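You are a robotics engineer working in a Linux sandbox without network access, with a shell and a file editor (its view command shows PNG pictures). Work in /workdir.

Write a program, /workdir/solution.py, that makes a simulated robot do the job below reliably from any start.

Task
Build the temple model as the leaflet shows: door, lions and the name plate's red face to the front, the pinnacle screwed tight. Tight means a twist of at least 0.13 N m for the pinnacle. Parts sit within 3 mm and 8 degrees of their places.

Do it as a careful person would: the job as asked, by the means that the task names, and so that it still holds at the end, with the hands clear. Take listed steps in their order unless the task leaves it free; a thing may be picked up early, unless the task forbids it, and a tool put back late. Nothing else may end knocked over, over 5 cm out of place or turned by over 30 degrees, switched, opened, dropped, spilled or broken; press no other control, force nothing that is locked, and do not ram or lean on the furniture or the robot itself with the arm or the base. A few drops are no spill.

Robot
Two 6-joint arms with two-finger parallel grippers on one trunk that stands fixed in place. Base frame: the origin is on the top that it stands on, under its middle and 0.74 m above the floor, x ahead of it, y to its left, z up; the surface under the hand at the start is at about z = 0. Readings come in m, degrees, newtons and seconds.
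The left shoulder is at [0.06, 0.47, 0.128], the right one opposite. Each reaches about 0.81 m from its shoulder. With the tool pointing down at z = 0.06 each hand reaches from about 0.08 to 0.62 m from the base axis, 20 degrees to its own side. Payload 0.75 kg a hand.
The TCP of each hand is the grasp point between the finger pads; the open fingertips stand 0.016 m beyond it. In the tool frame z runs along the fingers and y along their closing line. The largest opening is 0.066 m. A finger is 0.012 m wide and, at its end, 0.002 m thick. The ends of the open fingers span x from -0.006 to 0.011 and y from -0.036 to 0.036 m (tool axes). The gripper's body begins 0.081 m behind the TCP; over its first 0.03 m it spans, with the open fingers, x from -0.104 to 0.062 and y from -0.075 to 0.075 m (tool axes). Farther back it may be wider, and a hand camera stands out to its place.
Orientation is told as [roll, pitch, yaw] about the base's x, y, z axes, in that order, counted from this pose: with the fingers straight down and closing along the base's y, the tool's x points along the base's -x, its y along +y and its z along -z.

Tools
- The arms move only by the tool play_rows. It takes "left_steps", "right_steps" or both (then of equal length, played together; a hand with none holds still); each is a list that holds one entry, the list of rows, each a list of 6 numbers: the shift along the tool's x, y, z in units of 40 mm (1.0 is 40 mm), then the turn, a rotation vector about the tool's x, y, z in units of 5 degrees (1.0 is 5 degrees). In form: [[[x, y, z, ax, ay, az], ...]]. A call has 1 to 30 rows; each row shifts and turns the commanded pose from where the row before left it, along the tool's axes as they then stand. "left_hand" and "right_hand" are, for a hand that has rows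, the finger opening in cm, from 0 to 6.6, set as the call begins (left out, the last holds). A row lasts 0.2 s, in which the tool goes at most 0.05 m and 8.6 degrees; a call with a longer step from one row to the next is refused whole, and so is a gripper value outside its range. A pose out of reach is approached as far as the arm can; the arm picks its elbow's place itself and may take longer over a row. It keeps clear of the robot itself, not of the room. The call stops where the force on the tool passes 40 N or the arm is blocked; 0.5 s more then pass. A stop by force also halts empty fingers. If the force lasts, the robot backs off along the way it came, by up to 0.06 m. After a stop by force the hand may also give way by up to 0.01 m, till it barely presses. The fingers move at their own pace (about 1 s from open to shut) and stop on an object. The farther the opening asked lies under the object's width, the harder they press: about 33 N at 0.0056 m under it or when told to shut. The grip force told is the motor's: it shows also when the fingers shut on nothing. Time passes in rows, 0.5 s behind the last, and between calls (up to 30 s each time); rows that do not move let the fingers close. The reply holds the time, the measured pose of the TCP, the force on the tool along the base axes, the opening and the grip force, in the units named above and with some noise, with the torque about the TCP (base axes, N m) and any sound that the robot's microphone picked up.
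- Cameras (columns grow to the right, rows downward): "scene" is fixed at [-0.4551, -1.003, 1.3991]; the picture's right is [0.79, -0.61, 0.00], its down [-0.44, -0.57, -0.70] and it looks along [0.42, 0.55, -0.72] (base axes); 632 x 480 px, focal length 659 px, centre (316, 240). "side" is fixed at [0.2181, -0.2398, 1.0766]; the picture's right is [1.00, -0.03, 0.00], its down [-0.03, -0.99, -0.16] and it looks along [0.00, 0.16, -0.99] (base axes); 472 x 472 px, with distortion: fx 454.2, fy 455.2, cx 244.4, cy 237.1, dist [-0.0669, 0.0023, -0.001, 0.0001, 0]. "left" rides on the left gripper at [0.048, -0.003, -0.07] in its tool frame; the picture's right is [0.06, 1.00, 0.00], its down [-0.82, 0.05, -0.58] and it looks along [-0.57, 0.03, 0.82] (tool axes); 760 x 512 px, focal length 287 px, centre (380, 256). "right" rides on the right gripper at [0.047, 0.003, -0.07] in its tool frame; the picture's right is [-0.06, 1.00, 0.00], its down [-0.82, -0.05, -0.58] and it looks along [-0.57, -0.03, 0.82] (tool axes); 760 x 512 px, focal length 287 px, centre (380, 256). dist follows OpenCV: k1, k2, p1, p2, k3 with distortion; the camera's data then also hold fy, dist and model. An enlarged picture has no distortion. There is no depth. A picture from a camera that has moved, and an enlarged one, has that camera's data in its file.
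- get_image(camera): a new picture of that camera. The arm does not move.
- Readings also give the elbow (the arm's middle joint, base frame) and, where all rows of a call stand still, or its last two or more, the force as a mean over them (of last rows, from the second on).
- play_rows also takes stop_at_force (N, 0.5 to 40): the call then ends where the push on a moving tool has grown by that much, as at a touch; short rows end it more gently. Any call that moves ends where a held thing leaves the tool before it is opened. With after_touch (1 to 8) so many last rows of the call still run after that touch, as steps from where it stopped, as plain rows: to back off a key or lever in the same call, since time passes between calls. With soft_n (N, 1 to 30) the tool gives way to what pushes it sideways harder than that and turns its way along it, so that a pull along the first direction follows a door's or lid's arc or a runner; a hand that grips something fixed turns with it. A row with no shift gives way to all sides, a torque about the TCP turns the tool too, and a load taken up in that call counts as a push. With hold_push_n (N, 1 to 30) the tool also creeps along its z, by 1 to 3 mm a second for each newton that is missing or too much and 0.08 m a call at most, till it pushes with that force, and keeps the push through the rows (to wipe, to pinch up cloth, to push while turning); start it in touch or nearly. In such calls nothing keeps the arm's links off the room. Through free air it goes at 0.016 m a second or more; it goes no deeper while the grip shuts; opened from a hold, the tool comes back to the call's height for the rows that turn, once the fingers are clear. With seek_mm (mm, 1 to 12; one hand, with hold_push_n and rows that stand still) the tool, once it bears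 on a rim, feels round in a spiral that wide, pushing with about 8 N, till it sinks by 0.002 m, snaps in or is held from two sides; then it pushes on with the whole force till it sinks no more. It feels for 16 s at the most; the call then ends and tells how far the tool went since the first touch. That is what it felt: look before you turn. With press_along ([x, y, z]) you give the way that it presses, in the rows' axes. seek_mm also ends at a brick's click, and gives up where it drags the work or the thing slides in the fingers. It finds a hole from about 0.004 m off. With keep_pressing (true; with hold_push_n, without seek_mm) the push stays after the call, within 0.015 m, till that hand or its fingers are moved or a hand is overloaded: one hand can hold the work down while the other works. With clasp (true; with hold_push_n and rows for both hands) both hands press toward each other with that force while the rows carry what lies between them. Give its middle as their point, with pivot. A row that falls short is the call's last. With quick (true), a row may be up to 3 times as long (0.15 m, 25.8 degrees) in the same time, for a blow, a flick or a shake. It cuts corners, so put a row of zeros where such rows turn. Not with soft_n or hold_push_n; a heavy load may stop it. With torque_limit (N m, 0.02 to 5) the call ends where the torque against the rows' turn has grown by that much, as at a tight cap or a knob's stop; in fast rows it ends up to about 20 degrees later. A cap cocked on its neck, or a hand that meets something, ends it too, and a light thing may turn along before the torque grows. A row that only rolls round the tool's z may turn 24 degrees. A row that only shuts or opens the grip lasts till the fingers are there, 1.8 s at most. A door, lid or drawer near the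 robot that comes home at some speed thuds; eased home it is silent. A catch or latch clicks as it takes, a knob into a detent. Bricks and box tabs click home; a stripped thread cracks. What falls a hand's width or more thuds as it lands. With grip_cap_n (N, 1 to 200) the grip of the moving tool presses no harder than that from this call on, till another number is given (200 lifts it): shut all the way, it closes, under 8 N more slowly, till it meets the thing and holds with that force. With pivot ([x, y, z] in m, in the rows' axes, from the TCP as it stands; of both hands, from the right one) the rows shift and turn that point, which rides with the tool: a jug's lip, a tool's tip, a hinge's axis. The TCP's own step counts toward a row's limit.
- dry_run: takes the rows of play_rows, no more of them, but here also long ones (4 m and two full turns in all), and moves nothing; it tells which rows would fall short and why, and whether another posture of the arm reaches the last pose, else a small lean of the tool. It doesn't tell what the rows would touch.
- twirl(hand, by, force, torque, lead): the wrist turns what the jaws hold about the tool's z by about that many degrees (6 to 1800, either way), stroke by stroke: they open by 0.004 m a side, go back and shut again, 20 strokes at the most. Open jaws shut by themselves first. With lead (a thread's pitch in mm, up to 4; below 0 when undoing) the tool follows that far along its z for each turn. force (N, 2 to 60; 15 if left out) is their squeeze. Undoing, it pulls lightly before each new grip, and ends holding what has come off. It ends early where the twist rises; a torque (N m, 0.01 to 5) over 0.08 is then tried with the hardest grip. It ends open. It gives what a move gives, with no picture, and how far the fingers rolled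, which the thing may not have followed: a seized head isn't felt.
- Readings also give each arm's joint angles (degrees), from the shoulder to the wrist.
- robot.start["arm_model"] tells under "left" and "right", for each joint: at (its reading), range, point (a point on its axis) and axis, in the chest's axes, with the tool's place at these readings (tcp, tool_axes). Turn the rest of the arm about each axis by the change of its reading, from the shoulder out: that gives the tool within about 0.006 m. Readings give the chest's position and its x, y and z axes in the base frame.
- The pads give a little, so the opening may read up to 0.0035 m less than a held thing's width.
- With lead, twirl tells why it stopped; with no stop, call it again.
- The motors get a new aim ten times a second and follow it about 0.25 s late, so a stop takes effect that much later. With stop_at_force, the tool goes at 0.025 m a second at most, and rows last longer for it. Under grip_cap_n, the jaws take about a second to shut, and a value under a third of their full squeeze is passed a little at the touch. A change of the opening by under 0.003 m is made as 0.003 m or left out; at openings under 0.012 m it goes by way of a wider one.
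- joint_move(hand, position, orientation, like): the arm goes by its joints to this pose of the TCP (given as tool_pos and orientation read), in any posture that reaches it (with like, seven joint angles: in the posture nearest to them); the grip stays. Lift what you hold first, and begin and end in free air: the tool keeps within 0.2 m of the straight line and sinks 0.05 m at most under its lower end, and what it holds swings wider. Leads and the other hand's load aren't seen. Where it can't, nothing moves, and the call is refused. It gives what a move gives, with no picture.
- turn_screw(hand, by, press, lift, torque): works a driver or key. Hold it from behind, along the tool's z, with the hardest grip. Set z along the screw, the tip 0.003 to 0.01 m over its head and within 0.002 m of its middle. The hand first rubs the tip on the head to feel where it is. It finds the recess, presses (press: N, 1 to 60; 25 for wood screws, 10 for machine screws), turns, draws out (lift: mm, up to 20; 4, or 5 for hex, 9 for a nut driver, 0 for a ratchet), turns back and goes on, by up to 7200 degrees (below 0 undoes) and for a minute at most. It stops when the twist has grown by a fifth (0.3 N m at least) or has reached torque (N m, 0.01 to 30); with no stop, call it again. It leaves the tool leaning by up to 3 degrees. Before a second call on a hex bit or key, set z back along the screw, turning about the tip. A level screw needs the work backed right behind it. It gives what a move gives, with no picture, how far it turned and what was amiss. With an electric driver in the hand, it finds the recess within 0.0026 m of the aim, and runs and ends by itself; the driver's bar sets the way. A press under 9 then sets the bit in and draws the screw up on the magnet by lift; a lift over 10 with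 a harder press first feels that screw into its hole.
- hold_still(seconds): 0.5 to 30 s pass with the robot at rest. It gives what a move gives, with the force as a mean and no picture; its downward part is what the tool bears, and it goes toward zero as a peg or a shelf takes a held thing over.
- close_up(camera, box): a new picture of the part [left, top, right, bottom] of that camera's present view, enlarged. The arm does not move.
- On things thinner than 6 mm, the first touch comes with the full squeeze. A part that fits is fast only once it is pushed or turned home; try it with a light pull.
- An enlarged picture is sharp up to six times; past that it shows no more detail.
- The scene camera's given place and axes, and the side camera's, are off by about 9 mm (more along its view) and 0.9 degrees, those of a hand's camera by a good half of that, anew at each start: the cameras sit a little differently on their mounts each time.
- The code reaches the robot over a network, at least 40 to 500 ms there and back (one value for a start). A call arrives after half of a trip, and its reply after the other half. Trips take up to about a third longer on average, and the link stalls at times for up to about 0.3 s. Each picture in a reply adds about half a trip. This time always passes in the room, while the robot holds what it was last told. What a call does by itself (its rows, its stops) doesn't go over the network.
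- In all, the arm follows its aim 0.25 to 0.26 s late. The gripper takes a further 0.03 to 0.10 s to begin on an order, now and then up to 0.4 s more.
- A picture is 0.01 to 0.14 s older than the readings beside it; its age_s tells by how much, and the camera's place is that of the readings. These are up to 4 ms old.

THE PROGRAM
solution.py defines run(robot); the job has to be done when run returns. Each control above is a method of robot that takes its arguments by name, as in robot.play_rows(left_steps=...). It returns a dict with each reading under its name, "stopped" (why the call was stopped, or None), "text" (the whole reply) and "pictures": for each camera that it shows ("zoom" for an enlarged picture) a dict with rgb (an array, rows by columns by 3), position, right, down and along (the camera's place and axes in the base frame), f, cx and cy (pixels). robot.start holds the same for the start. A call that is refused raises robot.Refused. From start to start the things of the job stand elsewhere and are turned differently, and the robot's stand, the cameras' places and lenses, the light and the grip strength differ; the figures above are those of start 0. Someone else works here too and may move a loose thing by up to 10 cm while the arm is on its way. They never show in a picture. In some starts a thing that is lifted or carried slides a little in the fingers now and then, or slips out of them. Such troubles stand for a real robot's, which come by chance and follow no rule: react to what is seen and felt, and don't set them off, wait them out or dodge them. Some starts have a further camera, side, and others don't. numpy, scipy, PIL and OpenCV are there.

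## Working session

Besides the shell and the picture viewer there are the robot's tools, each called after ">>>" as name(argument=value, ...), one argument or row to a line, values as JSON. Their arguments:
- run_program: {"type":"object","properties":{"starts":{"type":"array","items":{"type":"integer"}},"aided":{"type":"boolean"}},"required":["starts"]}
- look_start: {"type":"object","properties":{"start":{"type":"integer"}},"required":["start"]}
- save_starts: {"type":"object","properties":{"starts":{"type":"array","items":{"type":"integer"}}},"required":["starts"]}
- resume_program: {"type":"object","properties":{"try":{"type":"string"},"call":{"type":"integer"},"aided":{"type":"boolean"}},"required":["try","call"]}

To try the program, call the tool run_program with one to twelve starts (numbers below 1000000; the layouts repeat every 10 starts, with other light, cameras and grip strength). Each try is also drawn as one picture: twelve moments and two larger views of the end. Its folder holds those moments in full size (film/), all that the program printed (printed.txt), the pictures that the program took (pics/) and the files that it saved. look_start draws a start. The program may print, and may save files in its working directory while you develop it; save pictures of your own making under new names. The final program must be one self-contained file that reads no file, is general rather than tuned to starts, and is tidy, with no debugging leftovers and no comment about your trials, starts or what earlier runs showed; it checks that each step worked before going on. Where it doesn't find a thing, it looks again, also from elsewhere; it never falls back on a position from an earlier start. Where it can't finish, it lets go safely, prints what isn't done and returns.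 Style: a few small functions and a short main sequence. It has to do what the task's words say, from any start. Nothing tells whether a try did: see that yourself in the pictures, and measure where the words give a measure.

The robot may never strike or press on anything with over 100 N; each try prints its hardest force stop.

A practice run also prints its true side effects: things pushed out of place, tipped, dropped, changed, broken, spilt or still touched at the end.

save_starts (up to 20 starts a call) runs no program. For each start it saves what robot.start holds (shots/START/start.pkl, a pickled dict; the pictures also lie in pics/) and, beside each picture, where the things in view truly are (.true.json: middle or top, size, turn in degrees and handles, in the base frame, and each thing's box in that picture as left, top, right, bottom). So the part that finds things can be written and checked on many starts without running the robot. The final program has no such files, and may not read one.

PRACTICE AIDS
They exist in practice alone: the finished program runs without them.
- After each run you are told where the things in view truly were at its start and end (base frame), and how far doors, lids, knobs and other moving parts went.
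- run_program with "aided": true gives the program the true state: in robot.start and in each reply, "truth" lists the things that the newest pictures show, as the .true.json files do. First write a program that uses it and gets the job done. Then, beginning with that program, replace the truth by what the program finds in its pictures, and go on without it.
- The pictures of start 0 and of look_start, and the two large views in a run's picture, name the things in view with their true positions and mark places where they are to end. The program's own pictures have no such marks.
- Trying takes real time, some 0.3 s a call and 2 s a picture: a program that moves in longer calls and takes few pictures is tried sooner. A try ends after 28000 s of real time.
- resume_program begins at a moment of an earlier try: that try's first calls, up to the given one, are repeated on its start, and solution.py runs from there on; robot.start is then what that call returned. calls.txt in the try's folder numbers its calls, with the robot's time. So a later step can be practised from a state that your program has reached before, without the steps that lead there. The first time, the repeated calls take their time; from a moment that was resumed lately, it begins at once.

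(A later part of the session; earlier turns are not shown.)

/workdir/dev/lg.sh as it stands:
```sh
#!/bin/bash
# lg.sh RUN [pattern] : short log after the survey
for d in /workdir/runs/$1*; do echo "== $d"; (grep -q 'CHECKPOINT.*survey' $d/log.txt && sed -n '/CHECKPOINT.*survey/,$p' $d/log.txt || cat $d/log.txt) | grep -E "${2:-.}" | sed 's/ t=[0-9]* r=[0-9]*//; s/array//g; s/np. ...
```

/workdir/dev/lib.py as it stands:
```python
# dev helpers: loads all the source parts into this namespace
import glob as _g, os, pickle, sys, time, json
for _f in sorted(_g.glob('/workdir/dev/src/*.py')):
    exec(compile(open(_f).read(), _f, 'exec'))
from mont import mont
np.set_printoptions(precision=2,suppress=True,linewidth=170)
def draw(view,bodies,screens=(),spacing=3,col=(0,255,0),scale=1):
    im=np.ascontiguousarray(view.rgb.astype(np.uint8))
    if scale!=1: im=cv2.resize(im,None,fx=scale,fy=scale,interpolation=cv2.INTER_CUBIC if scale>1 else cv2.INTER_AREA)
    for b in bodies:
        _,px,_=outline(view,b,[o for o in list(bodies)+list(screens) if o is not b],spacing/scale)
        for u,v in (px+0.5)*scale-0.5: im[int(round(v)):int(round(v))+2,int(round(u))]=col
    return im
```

```bash
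cd /workdir/dev && ./lg.sh 027 "MOVED|INSPECT|is_at False|LOOKED|PRINT|STOPPED|SEAT name|SLID|Traceback|DONE|TEXT" 190 | cut -c1-190 | head -120
```

```text
== /workdir/runs/027_start50
[85] INSPECT 44 stair True m=0.38 [255.1 85.7 33.8] -11 85 truth [('stair', [0.246, 0.084, 0.025], -79.0, 0)]
[91] INSPECT 47 stair True m=0.63 [245.6 85.8 24.3] 11 0 truth [('stair', [0.246, 0.084, 0.025], -79.0, 0)]
[183] MOVED base [278.68 -48.65 0.01] 0.10218037798204872
[183] MOVED stair [248.99 -49.4 11.29] 0.15615123825887373
[183] MOVED lion [213.99 -10.44 11.25] 0.4107038541384929
[183] MOVED lion [214.14 -87.9 11.21] -0.339584143013522
[183] MOVED stupa [214.46 33.07 11.79] 90.19112058826106
[253] INSPECT 94 plate True m=0.69 [178.5 -48.4 21.8] 0 2 truth [('name ', [0.179, -0.051, 0.024], -90.0, 0)]
[253] SEAT plate True [('name ', [0.179, -0.051, 0.024], -90.0, 0)]
[321] SLID middle storey [-0.52 -0.61 -2.85 -0.4 0.69 -0.23]
[362] SLID top storey [-0.19 -0.05 -3.57 0.28 0.17 0.1 ]
[391] SLID small roof [-0. -0.23 -4.39 0.06 0.04 -0.04]
[622] DONE
== /workdir/runs/027_start51
[205] MOVED base [ 324.19 -151.69 -0.01] -0.05788170883519437
[205] MOVED stair [ 294.02 -151.75 11.23] 0.19689759374332025
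[205] MOVED lion [ 260.06 -112.21 11.49] 0.39827927136366226
[205] MOVED lion [ 259.71 -190.81 11.2 ] -0.8076027022047286
[205] MOVED stupa [260.11 -69.71 11.6 ] 0.11199975975654654
[273] INSPECT 93 plate True m=0.83 [ 223. -150.3 24. ] 0 0 truth [('name ', [0.228, -0.15, 0.024], -90.0, 0)]
[273] SEAT plate True [('name ', [0.228, -0.15, 0.024], -90.0, 0)]
[486] MOVED pinnacle [ 301.51 -336.33 14.54] -88.58644777797
[685] DONE
== /workdir/runs/027_start52
[87] STOPPED play_rows stopped in row 5 (right hand): the held thing left the tool; the commanded pose is now the measured one
[88] PRINT the stair slipped out of the fingers
[120] INSPECT 35 stair False m=0.27 [464.1 9.2 38.7] 22 100 truth [('stair', [0.463, -0.011, 0.024], -53.0, 90)]
[165] INSPECT 36 stair True m=0.64 [462.4 -11.8 23. ] 36 90 truth [('stair', [0.463, -0.011, 0.024], -53.0, 90)]
[165] LOOKED_FOR stair [349. -32. 78.] found [443. -27. 23.] 36 90 truth [('stair', [0.463, -0.011, 0.024], -53.0, 90)]
[200] MOVED stair [301.62 24.21 0. ] -0.16704776438776608
[310] SLID stupa [ 0.04 -0.07 -4.86 -0.38 -0.2 0.08]
[326] STOPPED play_rows stopped in row 6 (left hand): the held thing left the tool; the commanded pose is now the measured one
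[327] PRINT the plate slipped out of the fingers
[356] INSPECT 95 plate True m=0.82 [521.5 75.5 19.3] 24 9 truth [('name ', [0.523, 0.076, 0.02], -66.0, 8)]
[356] LOOKED_FOR plate [518. 81. 30.] found [519. 75. 4.] 24 9 truth [('name ', [0.523, 0.076, 0.02], -66.0, 8)]
[363] SLID plate [ 0.17 -0.2 0.07 1.17 -3.21 -1.93]
[375] SLID plate [ 0.31 0.07 -0.05 0.02 4.06 1.8 ]
[405] INSPECT 104 plate True m=0.68 [ 225.1 -148.5 22. ] 0 3 truth [('name ', [0.228, -0.149, 0.024], -90.0, 0)]
[405] SEAT plate True [('name ', [0.228, -0.149, 0.024], -90.0, 0)]
[419] SLID ground storey [ 0.14 -0.03 -3.42 -0.08 -0.23 -0.09]
[617] MOVED pinnacle [ 330.99 -530.28 14.58] 99.2559065881871
[793] DONE
== /workdir/runs/027_start54
[159] SLID lion [-0.07 -0.18 -2.65 -0.11 0.46 0.11]
[294] INSPECT 103 plate True m=0.76 [ 230.1 -147.6 27.8] 0 7 truth [('name ', [0.229, -0.148, 0.029], -90.0, 7)]
[294] is_at False [0.03 1.95 3.83] [ 1.15 -6.72] [ 0.35 0.2 33.72]
[294] SEAT plate False [('name ', [0.229, -0.148, 0.029], -90.0, 7)]
[350] INSPECT 112 plate True m=0.82 [ 230.2 -148.7 23.6] 0 2 truth [('name ', [0.229, -0.149, 0.024], -90.0, 0)]
[350] SEAT plate True [('name ', [0.229, -0.149, 0.024], -90.0, 0)]
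[734] DONE
```

```bash
cd /workdir/dev && cat src/g_plan.py src/h_stray.py src/i_work.py
```

```text
# ---------------------------------------------------------------- planning

SIGHT = rot([0, -12 * DEG, 0])
Move = collections.namedtuple('Move', 'arm rock grasp width goal direct')
LEANS = np.array([5, 10, 17, 25, 35, 44, 52, 60, 70, 90, 107])


@functools.lru_cache(None)
def grasps_of(kind):
    """Tool poses in the part's frame, and the part's width at each. The pinnacle's axis is kept on the tool's."""
    rows = []
    for point, angles, width in kind.grips:
        for angle, lean in itertools.product(angles, np.r_[0, LEANS, -LEANS] * DEG):
            R = rot(UP * angle * DEG) @ DOWN @ rot([0, lean, 0])
            pads = PADS * (kind is not PINNACLE or abs(lean) > 20 * DEG, 1, 1)
            rows.append((pose(point + UP * 2.5 * abs(np.sin(2 * lean)) - R @ pads, R), width))
    return np.array([T for T, _ in rows]), np.array([width for _, width in rows])


def backed(T, distance):
    return T @ pose((0, 0, -distance))


def standoff(kind):
    """How far the hand backs off from a grasp to be clear of the part."""
    return kind.shape.size[2] - kind.grips[0][0][2] + 28


def held_solid(kind, T):
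    return Solid(apply(T, kind.hull.points))


class Moves:
    """The cost of holding a part at each of some poses, for each arm and grasp; the room is consulted on demand."""

    def __init__(self, scene, body, poses, rise):
        self.scene, self.body, self.poses, self.rise = scene, body, np.array(poses), rise
        self.grasps, self.widths = grasps_of(body.kind)
        tools = self.poses[:, None] @ self.grasps
        lean = np.arccos(np.clip(-tools[..., 2, 2], -1, 1)) / DEG
        self.cost = np.array([self.strain(arm, tools) for arm in scene.arms]) + np.where(lean < 62, (lean / 30) ** 2, np.inf)
        self.cost += np.abs(self.grasps[:, 1] @ np.r_[PADS, 1]) / 40
        self.known = np.isinf(self.cost)
        self.clouds = [scene.obstacles(arm, [body], alone=True) for arm in scene.arms]

    def stations(self, arm, tools):
        return [arm.solve(T) for T in (tools, lifted(tools, self.rise), backed(tools, standoff(self.body.kind)))]

    def strain(self, arm, tools):
        at, above, near = self.stations(arm, tools)
        leap = np.maximum(np.abs(above - at), np.abs(near - at)).max(-1) > 40 * DEG
        return np.where(leap, np.inf, arm.chain.strain(at) + (arm.chain.strain(above) + arm.chain.strain(near)) / 4)

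    def confirm(self, a, p, g):
        """Adds the cost of coming near other things; True if that was known before."""
        if self.known[a, p, g]:
            return True
        arm, cloud, width, kind = self.scene.arms[a], self.clouds[a], self.widths[g], self.body.kind
        at, above, near = self.stations(arm, self.poses[p] @ self.grasps[g])
        own = apply(self.poses[p], kind.shape.cloud)
        tight = clearance(arm, at, width + 10, np.vstack([cloud, np.c_[own, np.zeros(len(own))]]))
        around = min(clearance(arm, q, width + 12, cloud[cloud[:, 2] > self.poses[p][2, 3] + 8], floor=False) for q in (at, above, near))
        self.cost[a, p, g] += np.inf if min(tight, around) < 0.5 else max(0, 8 - around) / 4
        self.known[a, p, g] = True
        return False


def free_spots(scene, body, around, radius):
    """Places on the table with room for the part and for the fingers."""
    grid = np.mgrid[-radius:radius + 1:30, -radius:radius + 1:30].reshape(2, -1).T + around[:2]
    grid = grid[(grid[:, 0] > 70) & (grid[:, 0] < 600) & (np.abs(grid[:, 1]) < 520)]
    cloud = np.vstack([scene.obstacles(arm, [body], alone=True)[::3] for arm in scene.arms])
    cloud = cloud[cloud[:, 2] - cloud[:, 3] < 120]
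    room = np.array([(norm(cloud[:, :2] - spot, axis=1) - cloud[:, 3]).min() for spot in grid])
    return grid[room > min(norm(body.shape.size[:2]) / 2 + 22, room.max() - 10)]


def plan_move(scene, body, goals, rise, stopovers=()):
    """The next move: to a goal, or to a stopover from which a goal is in reach. The fingers may rock the plate as they shut."""
    angles = np.array([0, 7, -7, 14, -14] if body.kind is PLATE else [0])
    rocks = [swung(21 * UP, angle * DEG) for angle in angles]
    here, there = Moves(scene, body, body.T @ rocks, 25), Moves(scene, body, goals, rise)
    here.cost += np.abs(angles)[:, None] / 5
    via = Moves(scene, body, stopovers, 25) if len(stopovers) else None
    while True:
        last = there.cost.min(1)
        total, legs = here.cost.min(1) + last, []
        if via:
            onward = via.cost + last[:, None]
            detour = via.cost + onward.min((0, 2))[:, None] + 4
            total = here.cost.min(1) + np.minimum(last, detour.min(1))
        a, g = np.unravel_index(total.argmin(), total.shape)
        if np.isinf(total[a, g]):
            return None
        b, h = a, g
        if via and detour[a, :, g].min() < last[a, g]:
            spot = detour[a, :, g].argmin()
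            b, h = np.unravel_index(onward[:, spot].argmin(), total.shape)
            legs = [(via, a, spot, g), (via, b, spot, h)]
        legs += [(there, b, there.cost[b, :, h].argmin(), h), (here, a, here.cost[a, :, g].argmin(), g)]
        if all(moves.confirm(*index) for moves, *index in legs):
            moves, _, goal, _ = legs[0]
            return Move(scene.arms[a], rocks[legs[-1][2]], here.grasps[g], here.widths[g], moves.poses[goal], moves is there)


def hoisted(arm, q, height, pull, ahead):
    """The posture with the tool at least this high and this far ahead, drawn toward the shoulder as far as that takes."""
    T = arm.tool(q)
    inward = unit((arm.chain.shoulder - T[:3, 3]) * (1, 1, 0))
    T = pose(np.maximum(0, (ahead - T[0, 3], 0, height - T[2, 3]))) @ T
    options = arm.solve(np.array([pose(inward * d) @ T for d in range(pull, pull + 200, 15)]))
    easy = (arm.chain.strain(options) < 2.5) & (np.abs(options - q).max(1) < 90 * DEG)
    return options[easy.argmax()] if easy.any() else q - (0, (height - arm.tool(q)[2, 3] > 0) * 12 * DEG, 0, 0, 0, 0)


def plan_route(scene, arm, goal):
    """Postures that lead to the goal over and around all things, or None."""
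    cloud, load = scene.obstacles(arm), arm.load and held_solid(arm.load.kind, arm.load.T)
    ends = [(arm.tool(q)[:3, 3], clearance(arm, q, arm.width, cloud, load)) for q in (arm.q, goal)]

    def is_free(q, berth):
        at = arm.tool(q)[:3, 3]
        need = min(berth, *[room - 3 + 0.15 * norm(at - end) for end, room in ends])
        return clearance(arm, q, arm.width, cloud, load, need) >= need

    hangs = 16 if load is None else max(16, load.points[:, 2].max())
    detours = sorted(itertools.product(range(60, 341, 40), (0, 70, 140), (0, 130)), key=sum)
    for berth, (height, pull, ahead) in itertools.product((25, 8), detours):
        path = [arm.q, *[hoisted(arm, q, height + hangs, pull, ahead) for q in (arm.q, goal)], goal]
        trial = [q for a, b in zip(path, path[1:]) for q in np.linspace(a, b, int(norm((b - a) * (5, 5, 4, 2, 2, 1)) * 5) + 2)[1:]]
        if all(is_free(trial[k], berth) for k in spread(len(trial)).argsort()[::-1]):
            return path[1:]
    return None


def viewpoints(arm, target, distance, lowest=35, count=600):
    """Postures in which the camera has the target before it, clear of the fingers, and where the camera then is."""
    angles = RANDOM.uniform((-180, 90 + lowest, -180), (180, 178, 180), (count, 3))
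    R = Rotation.from_euler('ZYZ', angles, degrees=True).as_matrix()
    eyes = target - R[:, :, 2] * RANDOM.uniform(distance, 1.4 * distance, (count, 1))
    T = np.tile(np.eye(4), (count, 1, 1))
    T[:, :3, :3] = R @ SIGHT.T
    T[:, :3, 3] = eyes - T[:, :3, :3] @ arm.eye[:3, 3]
    q = arm.solve(T)
    usable = (arm.chain.strain(q) < 3) & (T[:, 2, 2] < -0.3)
    return q[usable], eyes[usable]


# ---------------------------------------------------------------- searching for a part that may lie anyhow

BEARINGS = Rotation.from_euler('yz', np.c_[np.arccos(np.linspace(-0.995, 0.995, 200)), 2 * np.pi * spread(200)]).apply(UP)
EDGE_COUNT, FACE_COUNT = 48, 24


@functools.lru_cache(None)
def aspects(shape):
    """What shows from each bearing: points a little along the edges, points on them, points on faces; and the faces' colours."""
    points, colours = [], []
    for eye in shape.middle + 250 * BEARINGS:
        edges = np.hstack(visible_edges(shape, eye, shape.reach / 16))
        edges, faces = (rows[np.linspace(0, len(rows) - 1, n).astype(int)]
                        for rows, n in ((edges, EDGE_COUNT), (visible_faces(shape, eye, 70), FACE_COUNT)))
        points.append(np.vstack([edges[:, :3] + edges[:, 3:], edges[:, :3], faces[:, :3]]))
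        colours.append(faces[:, 7])
    return np.array(points, np.float32), np.array(colours, int)


class Backdrop(Window):
    """A window in which the known things hide what is behind them, and in which their own edges and colours count for little."""

    def __init__(self, view, points, slack, known):
        super().__init__(view, points, slack, ())
        v, u = np.indices(self.free.shape).reshape(2, -1)
        rays = np.c_[((np.c_[u, v] + 0.5) / self.zoom - 0.5 + self.low - view.centre) / view.f, np.ones(len(u))]
        depth, colour, drawn = np.full(len(u), 1e4), np.full(len(u), -1), np.zeros_like(self.free)
        for body in known:
            back = inv(body.T) @ view.T
            ways = unit(rays) @ back[:3, :3].T
            for solid in body.shape.solids:
                entry = solid.entry(back[:3, 3], ways)
                colour[entry < depth], depth = DARK if solid.colour is None else solid.colour, np.minimum(depth, entry)
            pixels = self.pixels(outline(view, body, known, 1 / self.zoom)[0]) + 0.5
            drawn[tuple(np.clip(pixels.astype(int)[:, ::-1], 0, np.array(drawn.shape) - 1).T)] = 1
        self.depth = (depth / norm(rays, axis=1) + 2 * slack).reshape(drawn.shape) * self.free
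        self.maps = np.vstack([self.edges * (1 - 0.7 * cv2.dilate(drawn, np.ones((3, 3)))),
                               self.colours - 0.5 * self.colours[colour, v, u].reshape(drawn.shape)])
        del self.edges, self.colours

    def rate(self, shape, poses):
        """For each pose, the edge and colour evidence and the shares of the points that show."""
        sums, (points, colours) = np.zeros((2, 2, len(poses))), aspects(shape)
        middles = poses[:, :3, :3] @ shape.middle + poses[:, :3, 3]
        inside = np.flatnonzero(self.view.sees(middles, []))
        for some in np.array_split(inside, len(inside) // 2000 + 1):
            k = (np.einsum('nij,ni->nj', poses[some, :3, :3], self.view.T[:3, 3] - middles[some]) @ BEARINGS.T).argmax(1)
            T = (inv(self.view.T) @ poses[some]).astype(np.float32)
            x, y, z = (T[:, :3, :3] @ points[k].transpose(0, 2, 1) + T[:, :3, 3:]).transpose(1, 0, 2)
            u, v = (a / np.maximum(z, 1) * np.float32(self.view.f * self.zoom) + np.float32(b)
                    for a, b in zip((x, y), (self.view.centre - self.low + 0.5) * self.zoom))
            du, dv = (a[:, :EDGE_COUNT] - a[:, EDGE_COUNT:-FACE_COUNT] for a in (u, v))
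            layers = np.c_[np.round(np.arctan2(du, -dv) / np.pi * BINS).astype(int) % BINS, BINS + colours[k]]
            v, u = (np.clip(a[:, EDGE_COUNT:], 0, size - 1).astype(int) for a, size in zip((v, u), self.depth.shape))
            shown = z[:, EDGE_COUNT:] < self.depth[v, u]
            sums[..., some] = [[a[:, part].mean(1) for a in (self.maps[layers, v, u] * shown, shown)]
                               for part in (slice(EDGE_COUNT), slice(EDGE_COUNT, None))]
        return sums


def stirred(poses, shape, shifts, turns):
    """The poses, each shifted and turned about the shape's middle at random."""
    moves = np.tile(np.eye(4), (len(poses), 1, 1))
    moves[:, :3, :3] = Rotation.from_rotvec(RANDOM.normal(size=(len(poses), 3)) * turns).as_matrix()
    poses = poses @ pose(shape.middle) @ moves @ pose(-shape.middle)
    poses[:, :3, 3] += RANDOM.normal(size=(len(poses), 3)) * shifts
    return poses


def strewn(kind, cells, count):
    """Poses in which the part may have come to lie on these cells: half in one of its rests, half anyhow."""
    rests = np.array(kind.rests)[RANDOM.integers(len(kind.rests), size=count // 2), :3, :3]
    spins = Rotation.from_rotvec(np.outer(RANDOM.uniform(0, 2 * np.pi, len(rests)), UP)).as_matrix()
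    poses = np.tile(np.eye(4), (2 * len(rests), 1, 1))
    poses[:, :3, :3] = np.vstack([spins @ rests, Rotation.from_quat(RANDOM.normal(size=(len(rests), 4))).as_matrix()])
    lowest = kind.hull.points[(poses[:, 2, :3].astype(np.float32) @ kind.hull.points.T.astype(np.float32)).argmin(1)]
    foot, middle = np.einsum('nij,nj->ni', poses[:, :3, :3], lowest), poses[:, :3, :3] @ kind.shape.middle
    foot[:len(rests), :2] = middle[:len(rests), :2]
    poses[:, :3, 3] = cells[RANDOM.integers(len(cells), size=len(poses))] - foot
    return poses


def hunt(views, shape, poses, known):
    """The best score and pose that some of these poses lead to; the field is halved and refined round by round."""
    flips = [pose(shape.middle, R) @ pose(-shape.middle) for R in Rotation.create_group('D4').as_matrix()]
    coarse = np.clip(shape.reach / 8, 2.5, 6)
    for level, slack in enumerate((coarse, coarse / 2, coarse / 3.3)):
        middles = poses[:, :3, :3] @ shape.middle + poses[:, :3, 3]
        span = box(*zip(middles.min(0) - shape.reach - 2 * slack, middles.max(0) + shape.reach + 2 * slack)).points
        windows = [Backdrop(view, span, slack, known) for view in clearest(views, middles[::len(poses) // 300 + 1], known, 10)]

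        def rate(trials):
            sums = sum((window.rate(shape, trials) for window in windows), np.zeros((2, 2, len(trials))))
            edges, colours = sums[:, 0] / (sums[:, 1] + 0.3)
            return 2 * edges + 0.5 * colours + 2 * np.minimum(0, colours - 0.2)

        score = rate(poses)
        for count in 1024 >> 3 * level + np.arange(3):
            seeds = poses[score.argsort()[::-1][:count]]
            trials = np.repeat(seeds, 8192 // count // (level + 1), axis=0)
            step = slack * RANDOM.uniform(0.2, 1.2, (len(trials), 1))
            trials = trials @ np.array(flips)[RANDOM.integers(8, size=len(trials)) * (RANDOM.random(len(trials)) < 0.25)]
            trials = np.concatenate([seeds[:, None], stirred(trials, shape, step, 1.3 * step / shape.reach).reshape(len(seeds), -1, 4, 4)], 1)
            scores = rate(trials.reshape(-1, 4, 4)).reshape(len(seeds), -1)
            poses, score = trials[np.arange(len(seeds)), scores.argmax(1)], scores.max(1)
    return score.max(), poses[score.argmax()]


# ---------------------------------------------------------------- moving about and looking

PARKED = {'left': pose((300, 540, 260), DOWN), 'right': pose((300, -540, 260), DOWN)}


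def go(scene, arm, goal, alone=True):
    """Takes the arm to a posture; the other arm first gets out of the way."""
    if alone:
        park(scene, scene.other(arm))
    for _ in range(3):
        if not arm.synced:
            arm.sync()
        path = plan_route(scene, arm, goal)
        if path is None:
            raise Trouble('no free way for the %s arm' % arm.hand)
        if arm.follow(path):
            return
    raise Trouble('the %s arm is held up on its way' % arm.hand)


def park(scene, arm):
    if norm(gap(PARKED[arm.hand], arm.tool())[:3]) > 80:
        go(scene, arm, arm.solve(PARKED[arm.hand]), alone=False)


def visible_share(scene, arm, q, body):
    eye, tool = arm.camera(q)[:3, 3], arm.tool(q)
    points = apply(body.T, visible_edges(body.shape, apply(inv(body.T), eye), body.shape.reach / 6)[0])
    return 1 - hidden(eye, points, scene.around(body) + [Body(shape, tool @ T) for shape, T in arm.riders()]).mean()


def by_nearness(scene, point):
    return sorted(scene.arms, key=lambda arm: norm(point - arm.chain.shoulder) + norm(point - arm.tool()[:3, 3]))


def face(scene, arm, body, distance, liking=None):
    """Takes the arm where its camera sees the body well; liking gives each posture and eye a further cost."""
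    q, eyes = viewpoints(arm, body.middle, distance, 35, 2000)
    cost = arm.chain.strain(q) / 2 + norm((q - arm.q) * (1.5, 1.5, 1.5, 1, 1, 0.7), axis=1) + (liking(q, eyes) if liking else 0)
    cloud = scene.obstacles(arm, alone=True)
    for share, k in itertools.product((0.65, 0.35), cost.argsort()[:150]):
        if clearance(arm, q[k], arm.width, cloud) > 35 and visible_share(scene, arm, q[k], body) > share:
            go(scene, arm, q[k])
            return True
    return False


def measure(scene, view, body, radius, turn):
    """The body as the picture has it, up to so many mm and degrees from where it is thought to be; None if it isn't there."""
    screens, covariance = scene.around(body), doubt(2, 2, lever=body.T[:3, 3] - body.middle)
    seen = Body(body.shape, body.T, body.kind)
    if refit([view], seen, screens, covariance, 0) > 0.66:
        return seen
    slack = np.clip(body.shape.reach / 25, 1.2, 2.5)
    poses = turns_of(body.T, range(-turn, turn + 1, 3) if body.kind.turns or not body.upright else [0])
    before = [other for other in screens if norm(view.local(other.middle)) < norm(view.local(body.middle)) and other.placed]
    score, seen.T = search([view], body.shape, poses, grid(radius, slack), slack, before)
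    match = refit([view], seen, screens, covariance, 6)
    return seen if match > 0.45 and score + match > 1.1 else None


def learn(scene, view, body, seen):
    scene.sightings.append(Sighting(view, seen, scene.around(body), body))
    scene.adjust()
    view.refresh()


def sight(scene, arm, body, radius, turn=0):
    """Takes a picture of a thing and learns from it, if it is there. If the base has moved, so has all that is on it."""
    view = arm.snap(body.points, min(radius + 4, 16))
    seen = measure(scene, view, body, radius, turn)
    if seen is None:
        return False
    shift = flat(*seen.middle[:2], 0, yaw_of(seen.T @ inv(body.T))) @ pose(-body.middle * (1, 1, 0))
    if norm(apply(shift, body.points) - body.points, axis=1).max() > (1.5 if body is scene.base else 2.5):
        for thing in [body] + [thing for thing in scene.things if thing.placed and body is scene.base]:
            scene.move(thing, shift @ thing.T, inv(thing.prior) + doubt((3, 3, 0), (0, 0, 2)))
    learn(scene, view, body, seen)
    return True
```

```bash
cd /workdir/dev && cat src/j_survey.py src/l_screw.py src/m_main.py
```

```text
# ---------------------------------------------------------------- surveying the table

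FLOOR = np.mgrid[30:700:5, -650:651:5, 0:1].reshape(3, -1).T.astype(float)
BAND = ([0, 0, 380, 256], [380, 0, 760, 256])
LOOSE = [LARGE_ROOF, MIDDLE_ROOF, SMALL_ROOF, GROUND, MIDDLE, TOP, STAIR, STUPA, STUPA, BLOCK, PLATE, LION, LION, PINNACLE, RING]


def covered(arm, q, points):
    """Which points show well in the part of the picture that the fingers leave free."""
    T = arm.camera(q)
    local = apply(inv(T), points)
    across, down = (local[:, :2] / np.maximum(local[:, 2:], 1)).T
    steep = (T[2, 3] - points[:, 2]) / norm(local, axis=1) > 0.62
    return steep & (np.abs(across) < 1.15) & (down > -0.8) & (down < -0.3) & (norm(local, axis=1) * local[:, 2] < 450 ** 2)


def survey_postures(scene, arm, cells):
    """A short round of postures from which each cell is seen twice."""
    cells = cells[RANDOM.permutation(len(cells))[:400]] + 20 * UP
    q = np.vstack([viewpoints(arm, cell, 280, 50, 60)[0] for cell in cells[:150]])
    cloud = scene.obstacles(arm, alone=True)
    q = np.array([p for p in RANDOM.permutation(q)[:500] if arm.tool(p)[0, 3] > 120 and clearance(arm, p, OPEN, cloud, enough=50) >= 50])
    cover, need, chosen = np.array([covered(arm, p, cells) for p in q]), np.ones(len(cells)), []
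    while len(q) and len(chosen) < 8 and (cover @ need).max() > 0.02 * len(cells):
        best = (cover @ need).argmax()
        need = np.where(cover[best], (need == 1) * 0.4, need)
        cover[norm(q - q[best], axis=1) < 0.3] = False
        chosen.append(q[best])
    while chosen:
        yield chosen.pop(norm(np.array(chosen) - arm.q, axis=1).argmin())


def look_over(scene, cells):
    """Pictures of these cells of the table, each arm taking those on its side."""
    views = []
    for arm in sorted(scene.arms, key=lambda arm: abs(arm.tool()[1, 3])):
        own = cells[cells[:, 1] * np.sign(arm.chain.shoulder[1]) > -90]
        if len(own) > 0.3 * len(cells):
            for q in survey_postures(scene, arm, own):
                go(scene, arm, q)
                views += [arm.picture(half) for half in BAND]
    return views


def table_chroma(views):
    samples = [view.rgb[tuple(view.project(FLOOR[::31][view.sees(FLOOR[::31], view.blind)]).astype(int).T[::-1])] for view in views]
    hues = chroma(np.vstack(samples))
    return np.median(hues[norm(hues - np.median(hues, axis=0), axis=1) < 0.1], axis=0)


def pin_down(views, kind, rests, centre, known):
    """The best score and pose of a part that rests near a place in one of these ways."""
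    slack, radius = max(2, kind.shape.reach / 16), max(16, 0.35 * kind.shape.reach)
    views = clearest(views, centre + kind.shape.points * 0.6, known, 5)
    if not views:
        return 0, None
    step = 1.6 * slack / norm(kind.shape.size[:2] / 2) / DEG
    poses = [flat(*centre, yaw * DEG) @ rest for rest in rests for yaw in np.arange(0, kind.period(rest), step)]
    poses = [T for T in poses if kind is not LEAFLET or T[:3, 0] @ centre > 0]
    score, T = search(views, kind.shape, poses, grid(radius, slack), slack, known)
    for finer in (0.5,) if slack < 7 else (1, 0.5, 0.25):
        ways = (0, 90, 180, 270) if kind.grips and kind.turns == 1 and T[2, 2] > 0.99 else (0,)
        poses = turns_of(T, np.add.outer(ways, np.linspace(-2, 2, 5) * step * finer).ravel())
        score, T = search(views, kind.shape, poses, grid(4, 0.8) * slack * finer, slack * finer, known)
    return score, T


def find(scene, views, kind):
    """The best score and pose of a part among the likely places."""
    blocks = [body for body in scene.things if body.kind is BLOCK and kind is PLATE]
    trials = [([pose(5 * UP)], block.T[:3, 3], scene.around(block)) for block in blocks]
    places = list(itertools.islice(likely_places(views, kind, FLOOR, scene.things), 6))
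    ways = [kind.rests[:1]] + [kind.rests[1:]] * bool(kind.grips and kind.rests[1:])
    trials += [(rests, place, scene.things) for rests in ways for place in places]
    best = 0, None
    for trial in trials:
        best = max(best, pin_down(views, kind, *trial), key=lambda found: found[0])
        if best[0] > (1.2 if kind is LEAFLET else 0.88 if kind is PLATE else 0.97):
            break
    return best


def ledges(scene, near, radius):
    """The places round a point on which a part may lie: the table and the upward faces of things."""
    cells = [FLOOR]
    for body in scene.things:
        rows = body.shape.faces
        cells.append(apply(body.T, rows[(rows[:, 3:6] @ body.T[2, :3] > 0.7) & (spread(len(rows)) < rows[:, 6] / 25), :3]))
    cells = np.vstack(cells)
    cells = cells[norm(cells[:, :2] - near[:2], axis=1).argsort()[:int(radius ** 2 / 7)]]
    return cells[np.max([body.shape.depth(apply(inv(body.T), cells + UP)) for body in scene.things], axis=0) < 0]


def inspect(scene, kind, T, earlier=()):
    """Looks closely and from two sides at where a part may be; if it is there, it is added to the scene."""
    guess, views = scene.add(kind, T), list(earlier)

    def liking(_, eyes):
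        ways = unit(eyes - guess.middle)
        breadth = np.abs(ways @ T[:3, :3]) @ (kind.shape.size.min() / kind.shape.size)
        return sum(12 * np.maximum(0.5, ways @ unit(view.T[:3, 3] - guess.middle)) for view in views) - 15 * np.minimum(breadth, 0.7)

    try:
        for arm in np.repeat(by_nearness(scene, guess.middle), 2):
            if len(views) < len(earlier) + 2 and face(scene, arm, guess, 105 + kind.shape.reach, liking):
                views.append(arm.snap(guess.points, 28))
    finally:
        scene.things.remove(guess)
    poses = [stirred(np.tile(T, (15000, 1, 1)), kind.shape, 4, 0.25), strewn(kind, ledges(scene, guess.middle, 30), 30000)]
    score, guess.T = hunt(views, kind.shape, np.vstack(poses), scene.things)
    if kind is PLATE and guess.T[2, 2] < -0.5:
        guess.T = guess.T @ pose(30 * UP, np.diag([1, -1, -1]))
    covariance = doubt(2, 3, lever=guess.T[:3, 3] - guess.middle)
    if score > 0.6 and score + refit(views, guess, scene.things, covariance, 10, 0.8) > 1.3:
        return scene.add(kind, guess.T, views=views)
    return None


def look_for(scene, kind, near):
    """Adds a part to the scene, looking first round a place and then ever wider."""
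    decoys = []
    for radius in (130, 260, 2000):
        cells = FLOOR[norm(FLOOR[:, :2] - near[:2], axis=1).argsort()[:radius ** 2 // 8]]
        views = look_over(scene, cells)
        places = [(place, 40) for place in itertools.islice(likely_places(views, kind, cells, scene.things), radius // 200 + 3)]
        for place, reach in [(near, 130)] + places + [(near, 70)]:
            score, T = hunt(views, kind.shape, strewn(kind, ledges(scene, place, reach), 750 * reach), scene.things + decoys)
            if score > 0.72:
                body = inspect(scene, kind, T)
                if body:
                    return body
                decoys.append(Body(kind.shape, T))
    raise Trouble('the %s is nowhere to be seen' % kind.name)


def find_lost(scene):
    while scene.lost:
        look_for(scene, *scene.lost[0])
        del scene.lost[0]


def find_again(scene, body, *views):
    """Inspects a part that isn't as it was thought to be; what isn't there any more is noted as lost."""
    scene.things.remove(body)
    scene.lost.append((body.kind, body.middle))
    found = inspect(scene, body.kind, body.T, views)
    if found is None:
        raise Trouble('the %s is not where it was' % body.kind.name)
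    scene.lost.pop()
    return found


def front_evidence(scene, body):
    """For each side of the part, how much it looks like the front rather than like the others; 0 where it wasn't seen."""
    points, colour, sides = FRONTS[body.kind]
    sums = np.zeros((sides, 2))
    for view in body.views:
        seen = Body(body.shape, body.T)
        if not view.sees(body.middle[None], view.blind)[0] or fit([view], seen, scene.around(body), doubt(2, 1)) < 0.35:
            continue
        window = Window(view, seen.points, 0.5, ())
        for k in range(sides):
            T = seen.T @ flat(0, 0, 0, 2 * np.pi * k / sides)
            where, slant = apply(T, points), unit(view.T[:3, 3] - seen.middle) @ -T[:3, 0]
            if slant > 0.4 and view.sees(where, scene.around(body)).all():
                sums[k] += slant * window.read(window.colours, colour, where, np.zeros((1, 3)))[:, 0]
    return (sums[:, 0] - 0.33 * sums[:, 1]) / (sums[:, 1] + 0.1)


def find_front(scene, body):
    """Turns the body in the scene so that its front is the marked side; looks at more sides till that is plain."""
    sides = FRONTS[body.kind][2]
    for attempt in range(6):
        evidence = front_evidence(scene, body)
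        second, best = evidence.argsort()[-2:]
        T = body.T @ flat(0, 0, 0, 2 * np.pi * best / sides)
        if evidence[best] - evidence[second] > 0.17:
            body.views = []
            return scene.move(body, T, inv(body.prior))
        outward = np.array([body.T[:3, :3] @ rot(UP * 2 * np.pi * k / sides)[:, 0] for k in (best, second)]) * -1
        arm = by_nearness(scene, body.middle)[attempt % 3 == 2]
        if face(scene, arm, body, 150, lambda q, eyes: -15 * np.minimum(0.65, (unit(eyes - body.middle) @ outward.T).max(1))):
            body.views.append(arm.snap(body.points, 20))
    raise Trouble("the front of the %s can't be made out" % body.kind.name)


# ---------------------------------------------------------------- calibrating the arms on the base

def see_fingers(scene, arm):
    """Finds the camera's place on the hand from where the fingertips show."""
    tips = Body(fingertips(arm.width), arm.tool())
    view = arm.snap(apply(tips.T, tips.shape.edges[:, :3]), 14)
    view.blind = []
    tips.T = search([view], tips.shape, [arm.tool(view.q)], grid(22, 1.5, 3), 1.5)[1]
    if fit([view], tips, [], doubt(3, 0.4, lever=tips.T[:3, 3] - view.T[:3, 3]), 2) < 0.66:
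        return False
    scene.sightings.append(Sighting(view, tips, [], None))
    scene.adjust()
    return True


def see_base(scene, arm, spread):
    """Finds the base in a picture whose camera may be off by so many degrees, and learns from it."""
    base = scene.base
    view = arm.snap(base.points, 25)
    known = any(sighting.landmark for sighting in scene.sightings)
    poses = turns_of(base.T, range(-6, 7, 3) if known else range(0, 360, 6))
    T = search([view], base.shape, poses, grid(14 * spread, 5), 5)[1]
    poses = [nudged(T, np.r_[0, 0, 0, turn]) for turn in RANDOM.normal(size=(10 * spread, 3)) * spread / 2 * DEG]
    seen = Body(base.shape, search([view], base.shape, [T] + poses, grid(12, 3, 3), 3)[1])
    if refit([view], seen, [], doubt(5, 2), 12, 0.68) < 0.6:
        return False
    if not known:
        base.T = base.expected = flat(*seen.T[:2, 3], 0, yaw_of(seen.T))
    scene.sightings.append(Sighting(view, seen, [], base))
    scene.adjust(3)
    return True


def calibrate(scene, arm):
    """Looks at the fingertips, and at the base from several very different postures."""
    postures, fingers_seen, count = [arm.q], False, 0
    for _ in range(14):
        face(scene, arm, scene.base, 210,
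             lambda q, eyes: -5 * np.minimum(1.2, norm((q[:, None] - postures)[..., 3:] * (1.5, 1.5, 1), axis=2).min(1)))
        postures.append(arm.q)
        fingers_seen = fingers_seen or see_fingers(scene, arm)
        count += see_base(scene, arm, 5 if count < 2 else 2)
        if count >= 5 and fingers_seen:
            return
    raise Trouble("the %s arm's camera can't make out the base" % arm.hand)


def learn_from(scene, views, body):
    """Improves the calibration by all views that show a thing."""
    for view in views:
        view.refresh()
        seen = view.sees(body.middle[None], view.blind)[0] and measure(scene, view, body, 6, 0)
        if seen:
            learn(scene, view, body, seen)
    for view in views:
        view.refresh()


def survey(scene):
    """Finds the base, calibrates both arms on it, and finds the leaflet and all parts."""
    views = look_over(scene, FLOOR)
    for arm in scene.arms:
        arm.table = table_chroma([view for view in views if view.arm is arm])
    for _ in range(3):
        place = next(likely_places(views, BASE, FLOOR[::3], []), None)
        if place is not None:
            break
        views += look_over(scene, FLOOR)
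    else:
        raise Trouble('the base is nowhere to be seen')
    scene.base = scene.add(BASE, pose(place), doubt((30, 30, 0.05), (0.02, 0.02, 10)))
    for arm in sorted(scene.arms, key=lambda arm: abs(arm.tool()[1, 3])):
        calibrate(scene, arm)
    learn_from(scene, views, scene.base)
    for kind in [LEAFLET] + LOOSE:
        score, T = find(scene, views, kind)
        if score < 0.8 and not kind.grips:
            views += look_over(scene, FLOOR)
            score, T = find(scene, views, kind)
        if score >= 0.8:
            learn_from(scene, views * (kind in TOWER[:6]), scene.add(kind, T, views=views))
        elif kind is LEAFLET:
            raise Trouble('the leaflet is nowhere to be seen')
        elif kind.grips:
            scene.lost.append((kind, (scene.base.T if T is None else T)[:3, 3]))
    scene.unseen = []
    find_lost(scene)


# ---------------------------------------------------------------- screwing the pinnacle on

TIGHT = 0.21
PINCH = np.array([0.0, 0, 11])
CENTRED = inv(np.diag([0.8, 0.8, 1.2, 1.5 * DEG, 1.5 * DEG, 4 * DEG]))


class Stroke:
    """Tool poses that turn about the pinnacle's upright axis; near the end of the arm's reach the tool leans."""

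    def __init__(self, scene, point):
        self.point = point
        arms = sorted(scene.arms, key=lambda arm: norm(point - arm.chain.shoulder))
        for (self.lean, self.half), self.arm in itertools.product([(0, 72), (4, 60), (8, 60), (13, 48), (20, 48), (30, 36)], arms):
            if self.arm.chain.strain(self.path(-self.half, self.half)).max() < 1.5:
                return
        raise Trouble('the pinnacle is out of reach')

    def at(self, angle, lean=None):
        x, y, _ = self.point - self.arm.chain.shoulder
        R = rot(UP * (np.arctan2(y, x) - angle * DEG)) @ DOWN @ rot([0, -(lean or self.lean) * DEG, 0])
        return pose(self.point - R @ PINCH, R)

    def path(self, first, last, press=0):
        angles = np.linspace(first, last, int(abs(last - first) / 8) + 2)[1:]
        return self.arm.solve(np.array([lifted(self.at(angle), -press) for angle in angles]))


def wind(stroke, twists):
    """Grips and turns step by step, noting the twist; returns the angle reached and whether the pinnacle is tight."""
    arm, angle = stroke.arm, -stroke.half
    arm.settle(stroke.at(angle), PINCH, CENTRED)
    arm.grip(0)
    while angle < stroke.half and 19.5 < arm.width < 23.2:
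        step = np.clip(24 - 100 * max(0, twists[-1]), 6, 24)
        if not arm.follow(stroke.path(angle, angle + step, 1), free=False, torque_limit=0.4):
            raise Trouble('the turning was stopped')
        angle += step
        twists.append(arm.twist)
        if min(twists[-2:]) - np.clip(np.median(twists), 0, 0.06) > TIGHT:
            return angle, True
    if angle < stroke.half:
        raise Trouble("the fingers don't hold the pinnacle")
    return angle, False


def unwind(scene, stroke, angle):
    """Turns the storeys back through their play till the top roof stands square."""
    arm, roof = stroke.arm, next(body for body in scene.things if body.kind is SMALL_ROOF)
    for wanted in (3, 3, 0):
        seen = measure(scene, arm.snap(roof.points, 8), roof, 4, 21)
        skew = gap(seen.T, scene.base.T @ roof.seat)[5] / DEG - wanted if seen else 0
        if abs(skew) > 1:
            arm.follow(stroke.path(angle, angle + skew), free=False)
            angle += skew


def screw(scene, pinnacle):
    """Turns the pinnacle stroke by stroke till it is tight."""
    stroke = Stroke(scene, apply(pinnacle.T, UP * (8 - THREAD)))
    arm, twists = stroke.arm, [0]
    arm.grip(46)
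    go(scene, arm, arm.solve(backed(stroke.at(0, max(17, stroke.lean)), 60)))
    if not sight(scene, arm, pinnacle, 5):
        raise Trouble('the pinnacle is not where it was put')
    stroke.point[:2] = pinnacle.T[:2, 3]
    try:
        for T in (stroke.at(0, max(17, stroke.lean)), stroke.at(0)):
            arm.follow(arm.line(T), 10)
        angle = 0
        for _ in range(30):
            arm.follow(stroke.path(angle, -stroke.half))
            angle, tight = wind(stroke, twists)
            if tight:
                return unwind(scene, stroke, angle)
            arm.grip(36)
        raise Trouble("the pinnacle turns but doesn't get tight")
    finally:
        arm.grip(46)
        for T in (stroke.at(0), stroke.at(0, max(17, stroke.lean))):
            arm.follow(arm.line(T), 10)
        withdraw(arm, PINNACLE, 46)


def screw_tight(scene):
    """Screws the pinnacle on and looks whether it has come down onto the ring."""
    pinnacle = next(body for body in scene.things if body.kind is PINNACLE)
    for _ in range(3):
        try:
            screw(scene, pinnacle)
            break
        except Trouble as trouble:
            print(trouble)
    else:
        raise Trouble('the pinnacle is not tight')
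    scene.move(pinnacle, lifted(pinnacle.T, -THREAD), SEATED)
    if not check_seat(scene, min(scene.arms, key=lambda arm: norm(arm.tool()[:3, 3] - pinnacle.middle)), pinnacle, pinnacle.seat):
        raise Trouble("the pinnacle is tight but doesn't sit on the ring")


# ---------------------------------------------------------------- the job

def clear_hands(scene):
    """Stands down whatever is still held and takes both hands away."""
    for arm in scene.arms:
        try:
            empty_hand(scene, arm)
            park(scene, arm)
        except (Trouble, arm.robot.Refused) as trouble:
            print(trouble)


def run(robot):
    scene = Scene([Arm(robot, hand) for hand in ('left', 'right')])
    jobs = [('finding the parts', survey, ())] + [('putting in the ' + kind.name, put_in, (kind, seat)) for kind, seat in STEPS]
    jobs.append(('screwing the pinnacle tight', screw_tight, ()))
    try:
        while jobs:
            _, job, arguments = jobs[0]
            job(scene, *arguments)
            del jobs[0]
        print('The temple is built.')
    except (Trouble, robot.Refused) as trouble:
        print('Stopped: %s. Not done: %s.' % (trouble, ', '.join(name for name, _, _ in jobs)))
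    clear_hands(scene)
```

```bash
cd /workdir/runs && for d in 027_*; do tail -n 1 $d/log.txt | cut -c1-80; done; du -sh /workdir/runs; df -h /workdir | tail -1; cat ../dev/lg.sh; cat ../dev/res.py; cat ../dev/plate_test.py
```

```text
[623 t=1106 r=1618]   go right 1 [ 300. -542.  262.]
[686 t=1304 r=1815]   go right 1 [ 298. -540.  260.]
[794 t=1419 r=1930]   go right 1 [ 299. -538.  262.]
[735 t=1291 r=1788]   go right 1 [ 297. -540.  258.]
5.3G	/workdir/runs
/dev/vda        252G  6.9G   75G   9% /
#!/bin/bash
# lg.sh RUN [pattern] : short log after the survey
for d in /workdir/runs/$1*; do echo "== $d"; (grep -q 'CHECKPOINT.*survey' $d/log.txt && sed -n '/CHECKPOINT.*survey/,$p' $d/log.txt || cat $d/log.txt) | grep -E "${2:-.}" | sed 's/ t=[0-9]* r=[0-9]*//; s/array//g; s/np.float64//g; s/  */ /g; s/name plate/plate/' | cut -c1-${3:-170}; done
import sys
# res.py RUN_DIR CALL FIRST LAST : writes a dev solution that goes on from a checkpoint
d,call,first,last=sys.argv[1:5]
open('/workdir/solution.py','w').write(f'''import sys
sys.path.insert(0,'/workdir/dev')
exec(open('/workdir/dev/lib.py').read()); exec(open('/workdir/dev/harness.py').read())
def run(robot):
    robot=Counted(robot)
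    try:
        scene=restore('/workdir/runs/{d}/ck_{call}.pkl',robot)
        for k,(kind,seat) in list(enumerate(STEPS))[{first}:{last}+1]:
            put_in(scene,kind,seat); checkpoint(scene,f'step {{k}} {{kind.name}}')
        if {last}>13: screw_tight(scene)
        log('DONE')
    except Exception:
        import traceback; log(traceback.format_exc()); checkpoint(scene,'failed')
''')
import sys
sys.path.insert(0,'/workdir/dev')
exec(open('/workdir/dev/lib.py').read()); exec(open('/workdir/dev/harness.py').read())
ERR=[0]; _ins=insert
def insert(scene,arm,*a):
    arm.load.T=arm.load.taken=arm.load.T@flat(0,ERR[0]); ERR[0]=0; return _ins(scene,arm,*a)
def run(robot):
    robot=Counted(robot)
    try:
        scene=Scene([Arm(robot,h) for h in('left','right')])
        survey(scene); checkpoint(scene,'survey')
        kind,seat=STEPS[5]
        for e in (0,1.5,-1.5,0,0):
            ERR[0]=e; log('ERR',e)
            put_in(scene,kind,seat); checkpoint(scene,f'step 5 {kind.name}')
            log('TRUTH',tru('name plate','temple base',robot=robot))
            b=next(b for b in scene.things if b.kind is PLATE); b.placed=False; b.views=[]
        log('DONE')
    except Exception:
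        import traceback; log(traceback.format_exc()); checkpoint(scene,'failed')
    clear_hands(scene)
```

```bash
cd /workdir/dev && cat src/h_search.py | head -150; grep -n "def strain" -A16 src/d_kin.py
```

```text
# ---------------------------------------------------------------- searching pictures for a shape

BINS = 8
HUES = {GOLD: [(-0.25, -0.1), (-0.12, -0.33), (0.03, -0.5), (0.17, -0.38), (0.2, -0.65), (0.3, -0.8), (0.2, -0.9), (0.3, -1.1),
               (0.45, -0.72), (0.48, -0.9)],
        RED: [(0.33, 0.12), (0.45, 0.02), (0.55, -0.15), (0.7, -0.12), (0.8, -0.25), (0.65, -0.3), (0.9, -0.1), (1.05, -0.1),
              (1.17, 0), (1.0, 0.1), (1.17, 0.2)],
        PALE: [(-0.17, 0.24), (-0.28, 0.38)],
        DARK: [(-0.06, 0.27), (0.07, 0.18), (0.2, 0.05)], WOOD: [(0.03, -0.13), (0.15, -0.25)],
        COPPER: [(0.2, -0.1), (0.37, -0.18), (0.53, -0.3), (0.6, -0.5), (0.6, -0.7)]}


def chroma(rgb):
    """Red and blue against green, which neither shade nor exposure changes much."""
    logs = np.log(np.asarray(rgb, np.float32) + 8)
    return logs[..., ::2] - logs[..., 1:2]


@functools.lru_cache(None)
def colour_table():
    """How like each colour, and last how like the table top, a chroma is; chromas count from the table top's."""
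    hues = np.moveaxis(np.mgrid[-60:61, -60:61], 0, -1) / 50
    bare = np.exp(-(hues ** 2).sum(-1) / 0.08 ** 2)
    near = [np.exp(-((hues[:, :, None] - HUES[colour]) ** 2).sum(-1).min(-1) / 0.15 ** 2) for colour in sorted(HUES)]
    return np.array([*(np.array(near) * (1 - bare)), bare], np.float32)


def edge_maps(rgb, slack):
    """For each direction of the normal, how much more an edge within so many pixels runs that way than any other."""
    smooth = cv2.GaussianBlur(np.asarray(rgb, np.float32), (0, 0), 0.8)
    slope = cv2.Sobel(smooth, -1, 1, 0, ksize=1) + 1j * cv2.Sobel(smooth, -1, 0, 1, ksize=1)
    double = (slope ** 2).sum(2) / (smooth.mean(2) + 60) ** 2
    clear, angle = np.abs(double) / (np.abs(double) + 0.11 ** 2), np.angle(double)
    maps = [clear * np.exp(2.5 * (np.cos(angle - 2 * np.pi * k / BINS) - 1)) for k in range(BINS)]
    maps = np.array([cv2.GaussianBlur(cv2.dilate(m, np.ones((3, 3))), (0, 0), slack / 2) for m in maps])
    return maps - 0.7 * maps.mean(0)


class Window:
    """The part of a view round some points, as maps of edges and colours; known things are blanked out."""

    def __init__(self, view, points, slack, known):
        pixels, scale = view.project(points), min(view.scale(points.mean(0)), view.f / 60)
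        self.view, self.low = view, np.clip(pixels.min(0), 0, view.size - 40).astype(int)
        high = np.clip(pixels.max(0), self.low + 40, view.size).astype(int)
        self.zoom, self.slack = np.clip(2.5 / (slack * scale), 0.1, 1), np.clip(slack * scale, 1.7, 2.5)
        self.rgb = cv2.resize(view.rgb[self.low[1]:high[1], self.low[0]:high[0]], None, fx=self.zoom, fy=self.zoom,
                              interpolation=cv2.INTER_AREA)
        free = np.ones(self.rgb.shape[:2], np.float32)
        for body in [*view.blind, *known]:
            for solid in body.shape.solids:
                corners = apply(body.T, solid.points)
                if view.local(corners)[:, 2].max() > 10:
                    cv2.fillConvexPoly(free, cv2.convexHull(np.clip(self.pixels(corners), -2e4, 2e4).astype(np.int32)), 0)
        self.free = cv2.erode(free, np.ones((3, 3)), borderValue=0)
        hue = np.clip((chroma(cv2.GaussianBlur(self.rgb, (0, 0), 0.8)) - view.arm.table) * 50 + 60.5, 0, 120).astype(int)
        self.colours = colour_table()[:, hue[..., 0], hue[..., 1]]

    def edges(self):
        return edge_maps(self.rgb, self.slack)

    def pixels(self, points):
        return (self.view.project(points) - self.low + 0.5) * self.zoom - 0.5

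    def read(self, maps, layers, points, shifts):
        """For each shift of the points, the mean of what their layers hold, and the share of them that show."""
        pixels = np.clip(self.pixels(points + shifts[:, None]) + 0.5, 0, np.array(self.free.shape[::-1]) - 1).astype(int)
        u, v = pixels[..., 0], pixels[..., 1]
        free = self.free[v, u]
        return np.array([(maps[layers, v, u] * free).sum(1), free.sum(1)]) / max(1, len(points))

    def scores(self, shape, T, shifts):
        """Edge and colour evidence for the shape at each shift from a pose."""
        eye = apply(inv(T), self.view.T[:3, 3])
        points, along = visible_edges(shape, eye, shape.reach / 10)
        points, faces = apply(T, points), visible_faces(shape, eye, 70)
        du, dv = (self.pixels(points + along @ T[:3, :3].T * 0.1) - self.pixels(points)).T
        return [self.read(self.edges, np.round(np.arctan2(du, -dv) / np.pi * BINS).astype(int) % BINS, points, shifts),
                self.read(self.colours, faces[:, 7].astype(int), apply(T, faces[:, :3]), shifts)]


def visible_faces(shape, eye, count):
    rows = shape.faces
    area = np.maximum(0, (unit(eye - rows[:, :3]) * rows[:, 3:6]).sum(1)) * rows[:, 6]
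    rows = rows[spread(len(rows)) * area.sum() < area * count]
    return rows[~shape.hides(eye, rows[:, :3])]


def grid(radius, step, axes=2):
    """Shifts that fill a disc, or a ball."""
    steps = np.arange(-int(radius / step), int(radius / step) + 1) * step
    shifts = np.array(list(itertools.product(steps, steps, steps if axes == 3 else [0])), float)
    return shifts[norm(shifts, axis=1) <= radius]


def turns_of(T, degrees):
    return [nudged(T, np.r_[0, 0, 0, UP * turn * DEG]) for turn in degrees]


def search(views, shape, poses, shifts, slack, known=()):
    """The best score of the shape in any of the poses and shifted by any of the shifts, and the pose that has it."""
    points = np.vstack([apply(T, shape.points) for T in poses])
    span = box(*zip(points.min(0) + shifts.min(0) - 4, points.max(0) + shifts.max(0) + 4)).points
    windows = [Window(view, span, slack, known) for view in views]
    sums = np.array([np.sum([window.scores(shape, T, shifts) for window in windows], axis=0) for T in poses])
    score = (sums[:, :, 0] / (sums[:, :, 1] + 0.3) * [[2], [0.5]]).sum(1)
    best, shift = np.unravel_index(score.argmax(), score.shape)
    return score.max(), pose(shifts[shift]) @ poses[best]


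def clearest(views, points, known, count):
    """The few views that show most of these points, and largest."""
    shown = [view.sees(points, [*view.blind, *known]).mean() * view.scale(points.mean(0)) ** 0.5 for view in views]
    return [views[k] for k in np.argsort(shown)[::-1][:count] if shown[k] > 0]


def likely_places(views, kind, cells, known):
    """The cells at which the views show something with the part's colours and with bare table round it, best first."""
    faces = visible_faces(kind.shape, np.array([-300, -400, 1000]), 24)
    spin = Rotation.from_rotvec(np.outer(spread(len(faces)), 2 * np.pi * UP))
    points, halo = spin.apply(faces[:, :3]), spin.apply((norm(kind.shape.size[:2]) / 2 + 6, 0, 0))[:13]
    sums = np.zeros((3, 2, len(cells)))
    for view in views:
        seen = view.sees(cells, [])
        if seen.any():
            window = Window(view, np.vstack([cells[seen], cells[seen] + 60 * UP]), 4, known)
            sums[..., seen] += [window.read(window.colours, layers, where, cells[seen])
                                for layers, where in ((faces[:, 7].astype(int), points), (-1, points), (-1, halo))]
    own, bare, around = sums[:, 0] / (sums[:, 1] + 0.3)
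    score = (own + 0.2) * np.maximum(0, around - bare) * around
    for body in known:
        score[body.shape.depth(apply(inv(body.T), cells + UP)) > -5] = 0
    while score.max() > 0.01:
        place = cells[score.argmax()]
        score[norm(cells - place, axis=1) < max(22, 0.5 * kind.shape.reach)] = 0
        yield place
69:    def strain(self, q):
70-        """How awkward a posture is: 0 is easy, infinite is too near a limit or a singular pose."""
71-        elbow, roll, pitch = (q[..., 2] - self.bend) / DEG, np.abs(q[..., 3]) / DEG, q[..., 4] / DEG
72-        slack = np.minimum(q - self.limits[:, 0], self.limits[:, 1] - q).min(-1) / DEG
73-        cost = np.maximum(0, 34 - elbow) / 10 + np.maximum(0, 30 - pitch) / 15 + np.maximum(0, 15 - slack) / 10
74-        return np.where((elbow > 13) & (elbow < 140) & (pitch > 14) & (roll < 100) & (slack > 5), cost, np.inf)
75-
76-
77-def read_pose(reply, hand):
78-    R = Rotation.from_euler('xyz', reply[hand + '_orientation'], degrees=True).as_matrix() @ DOWN
79-    return pose(np.array(reply[hand + '_tool_pos']) * 1000, R)
```

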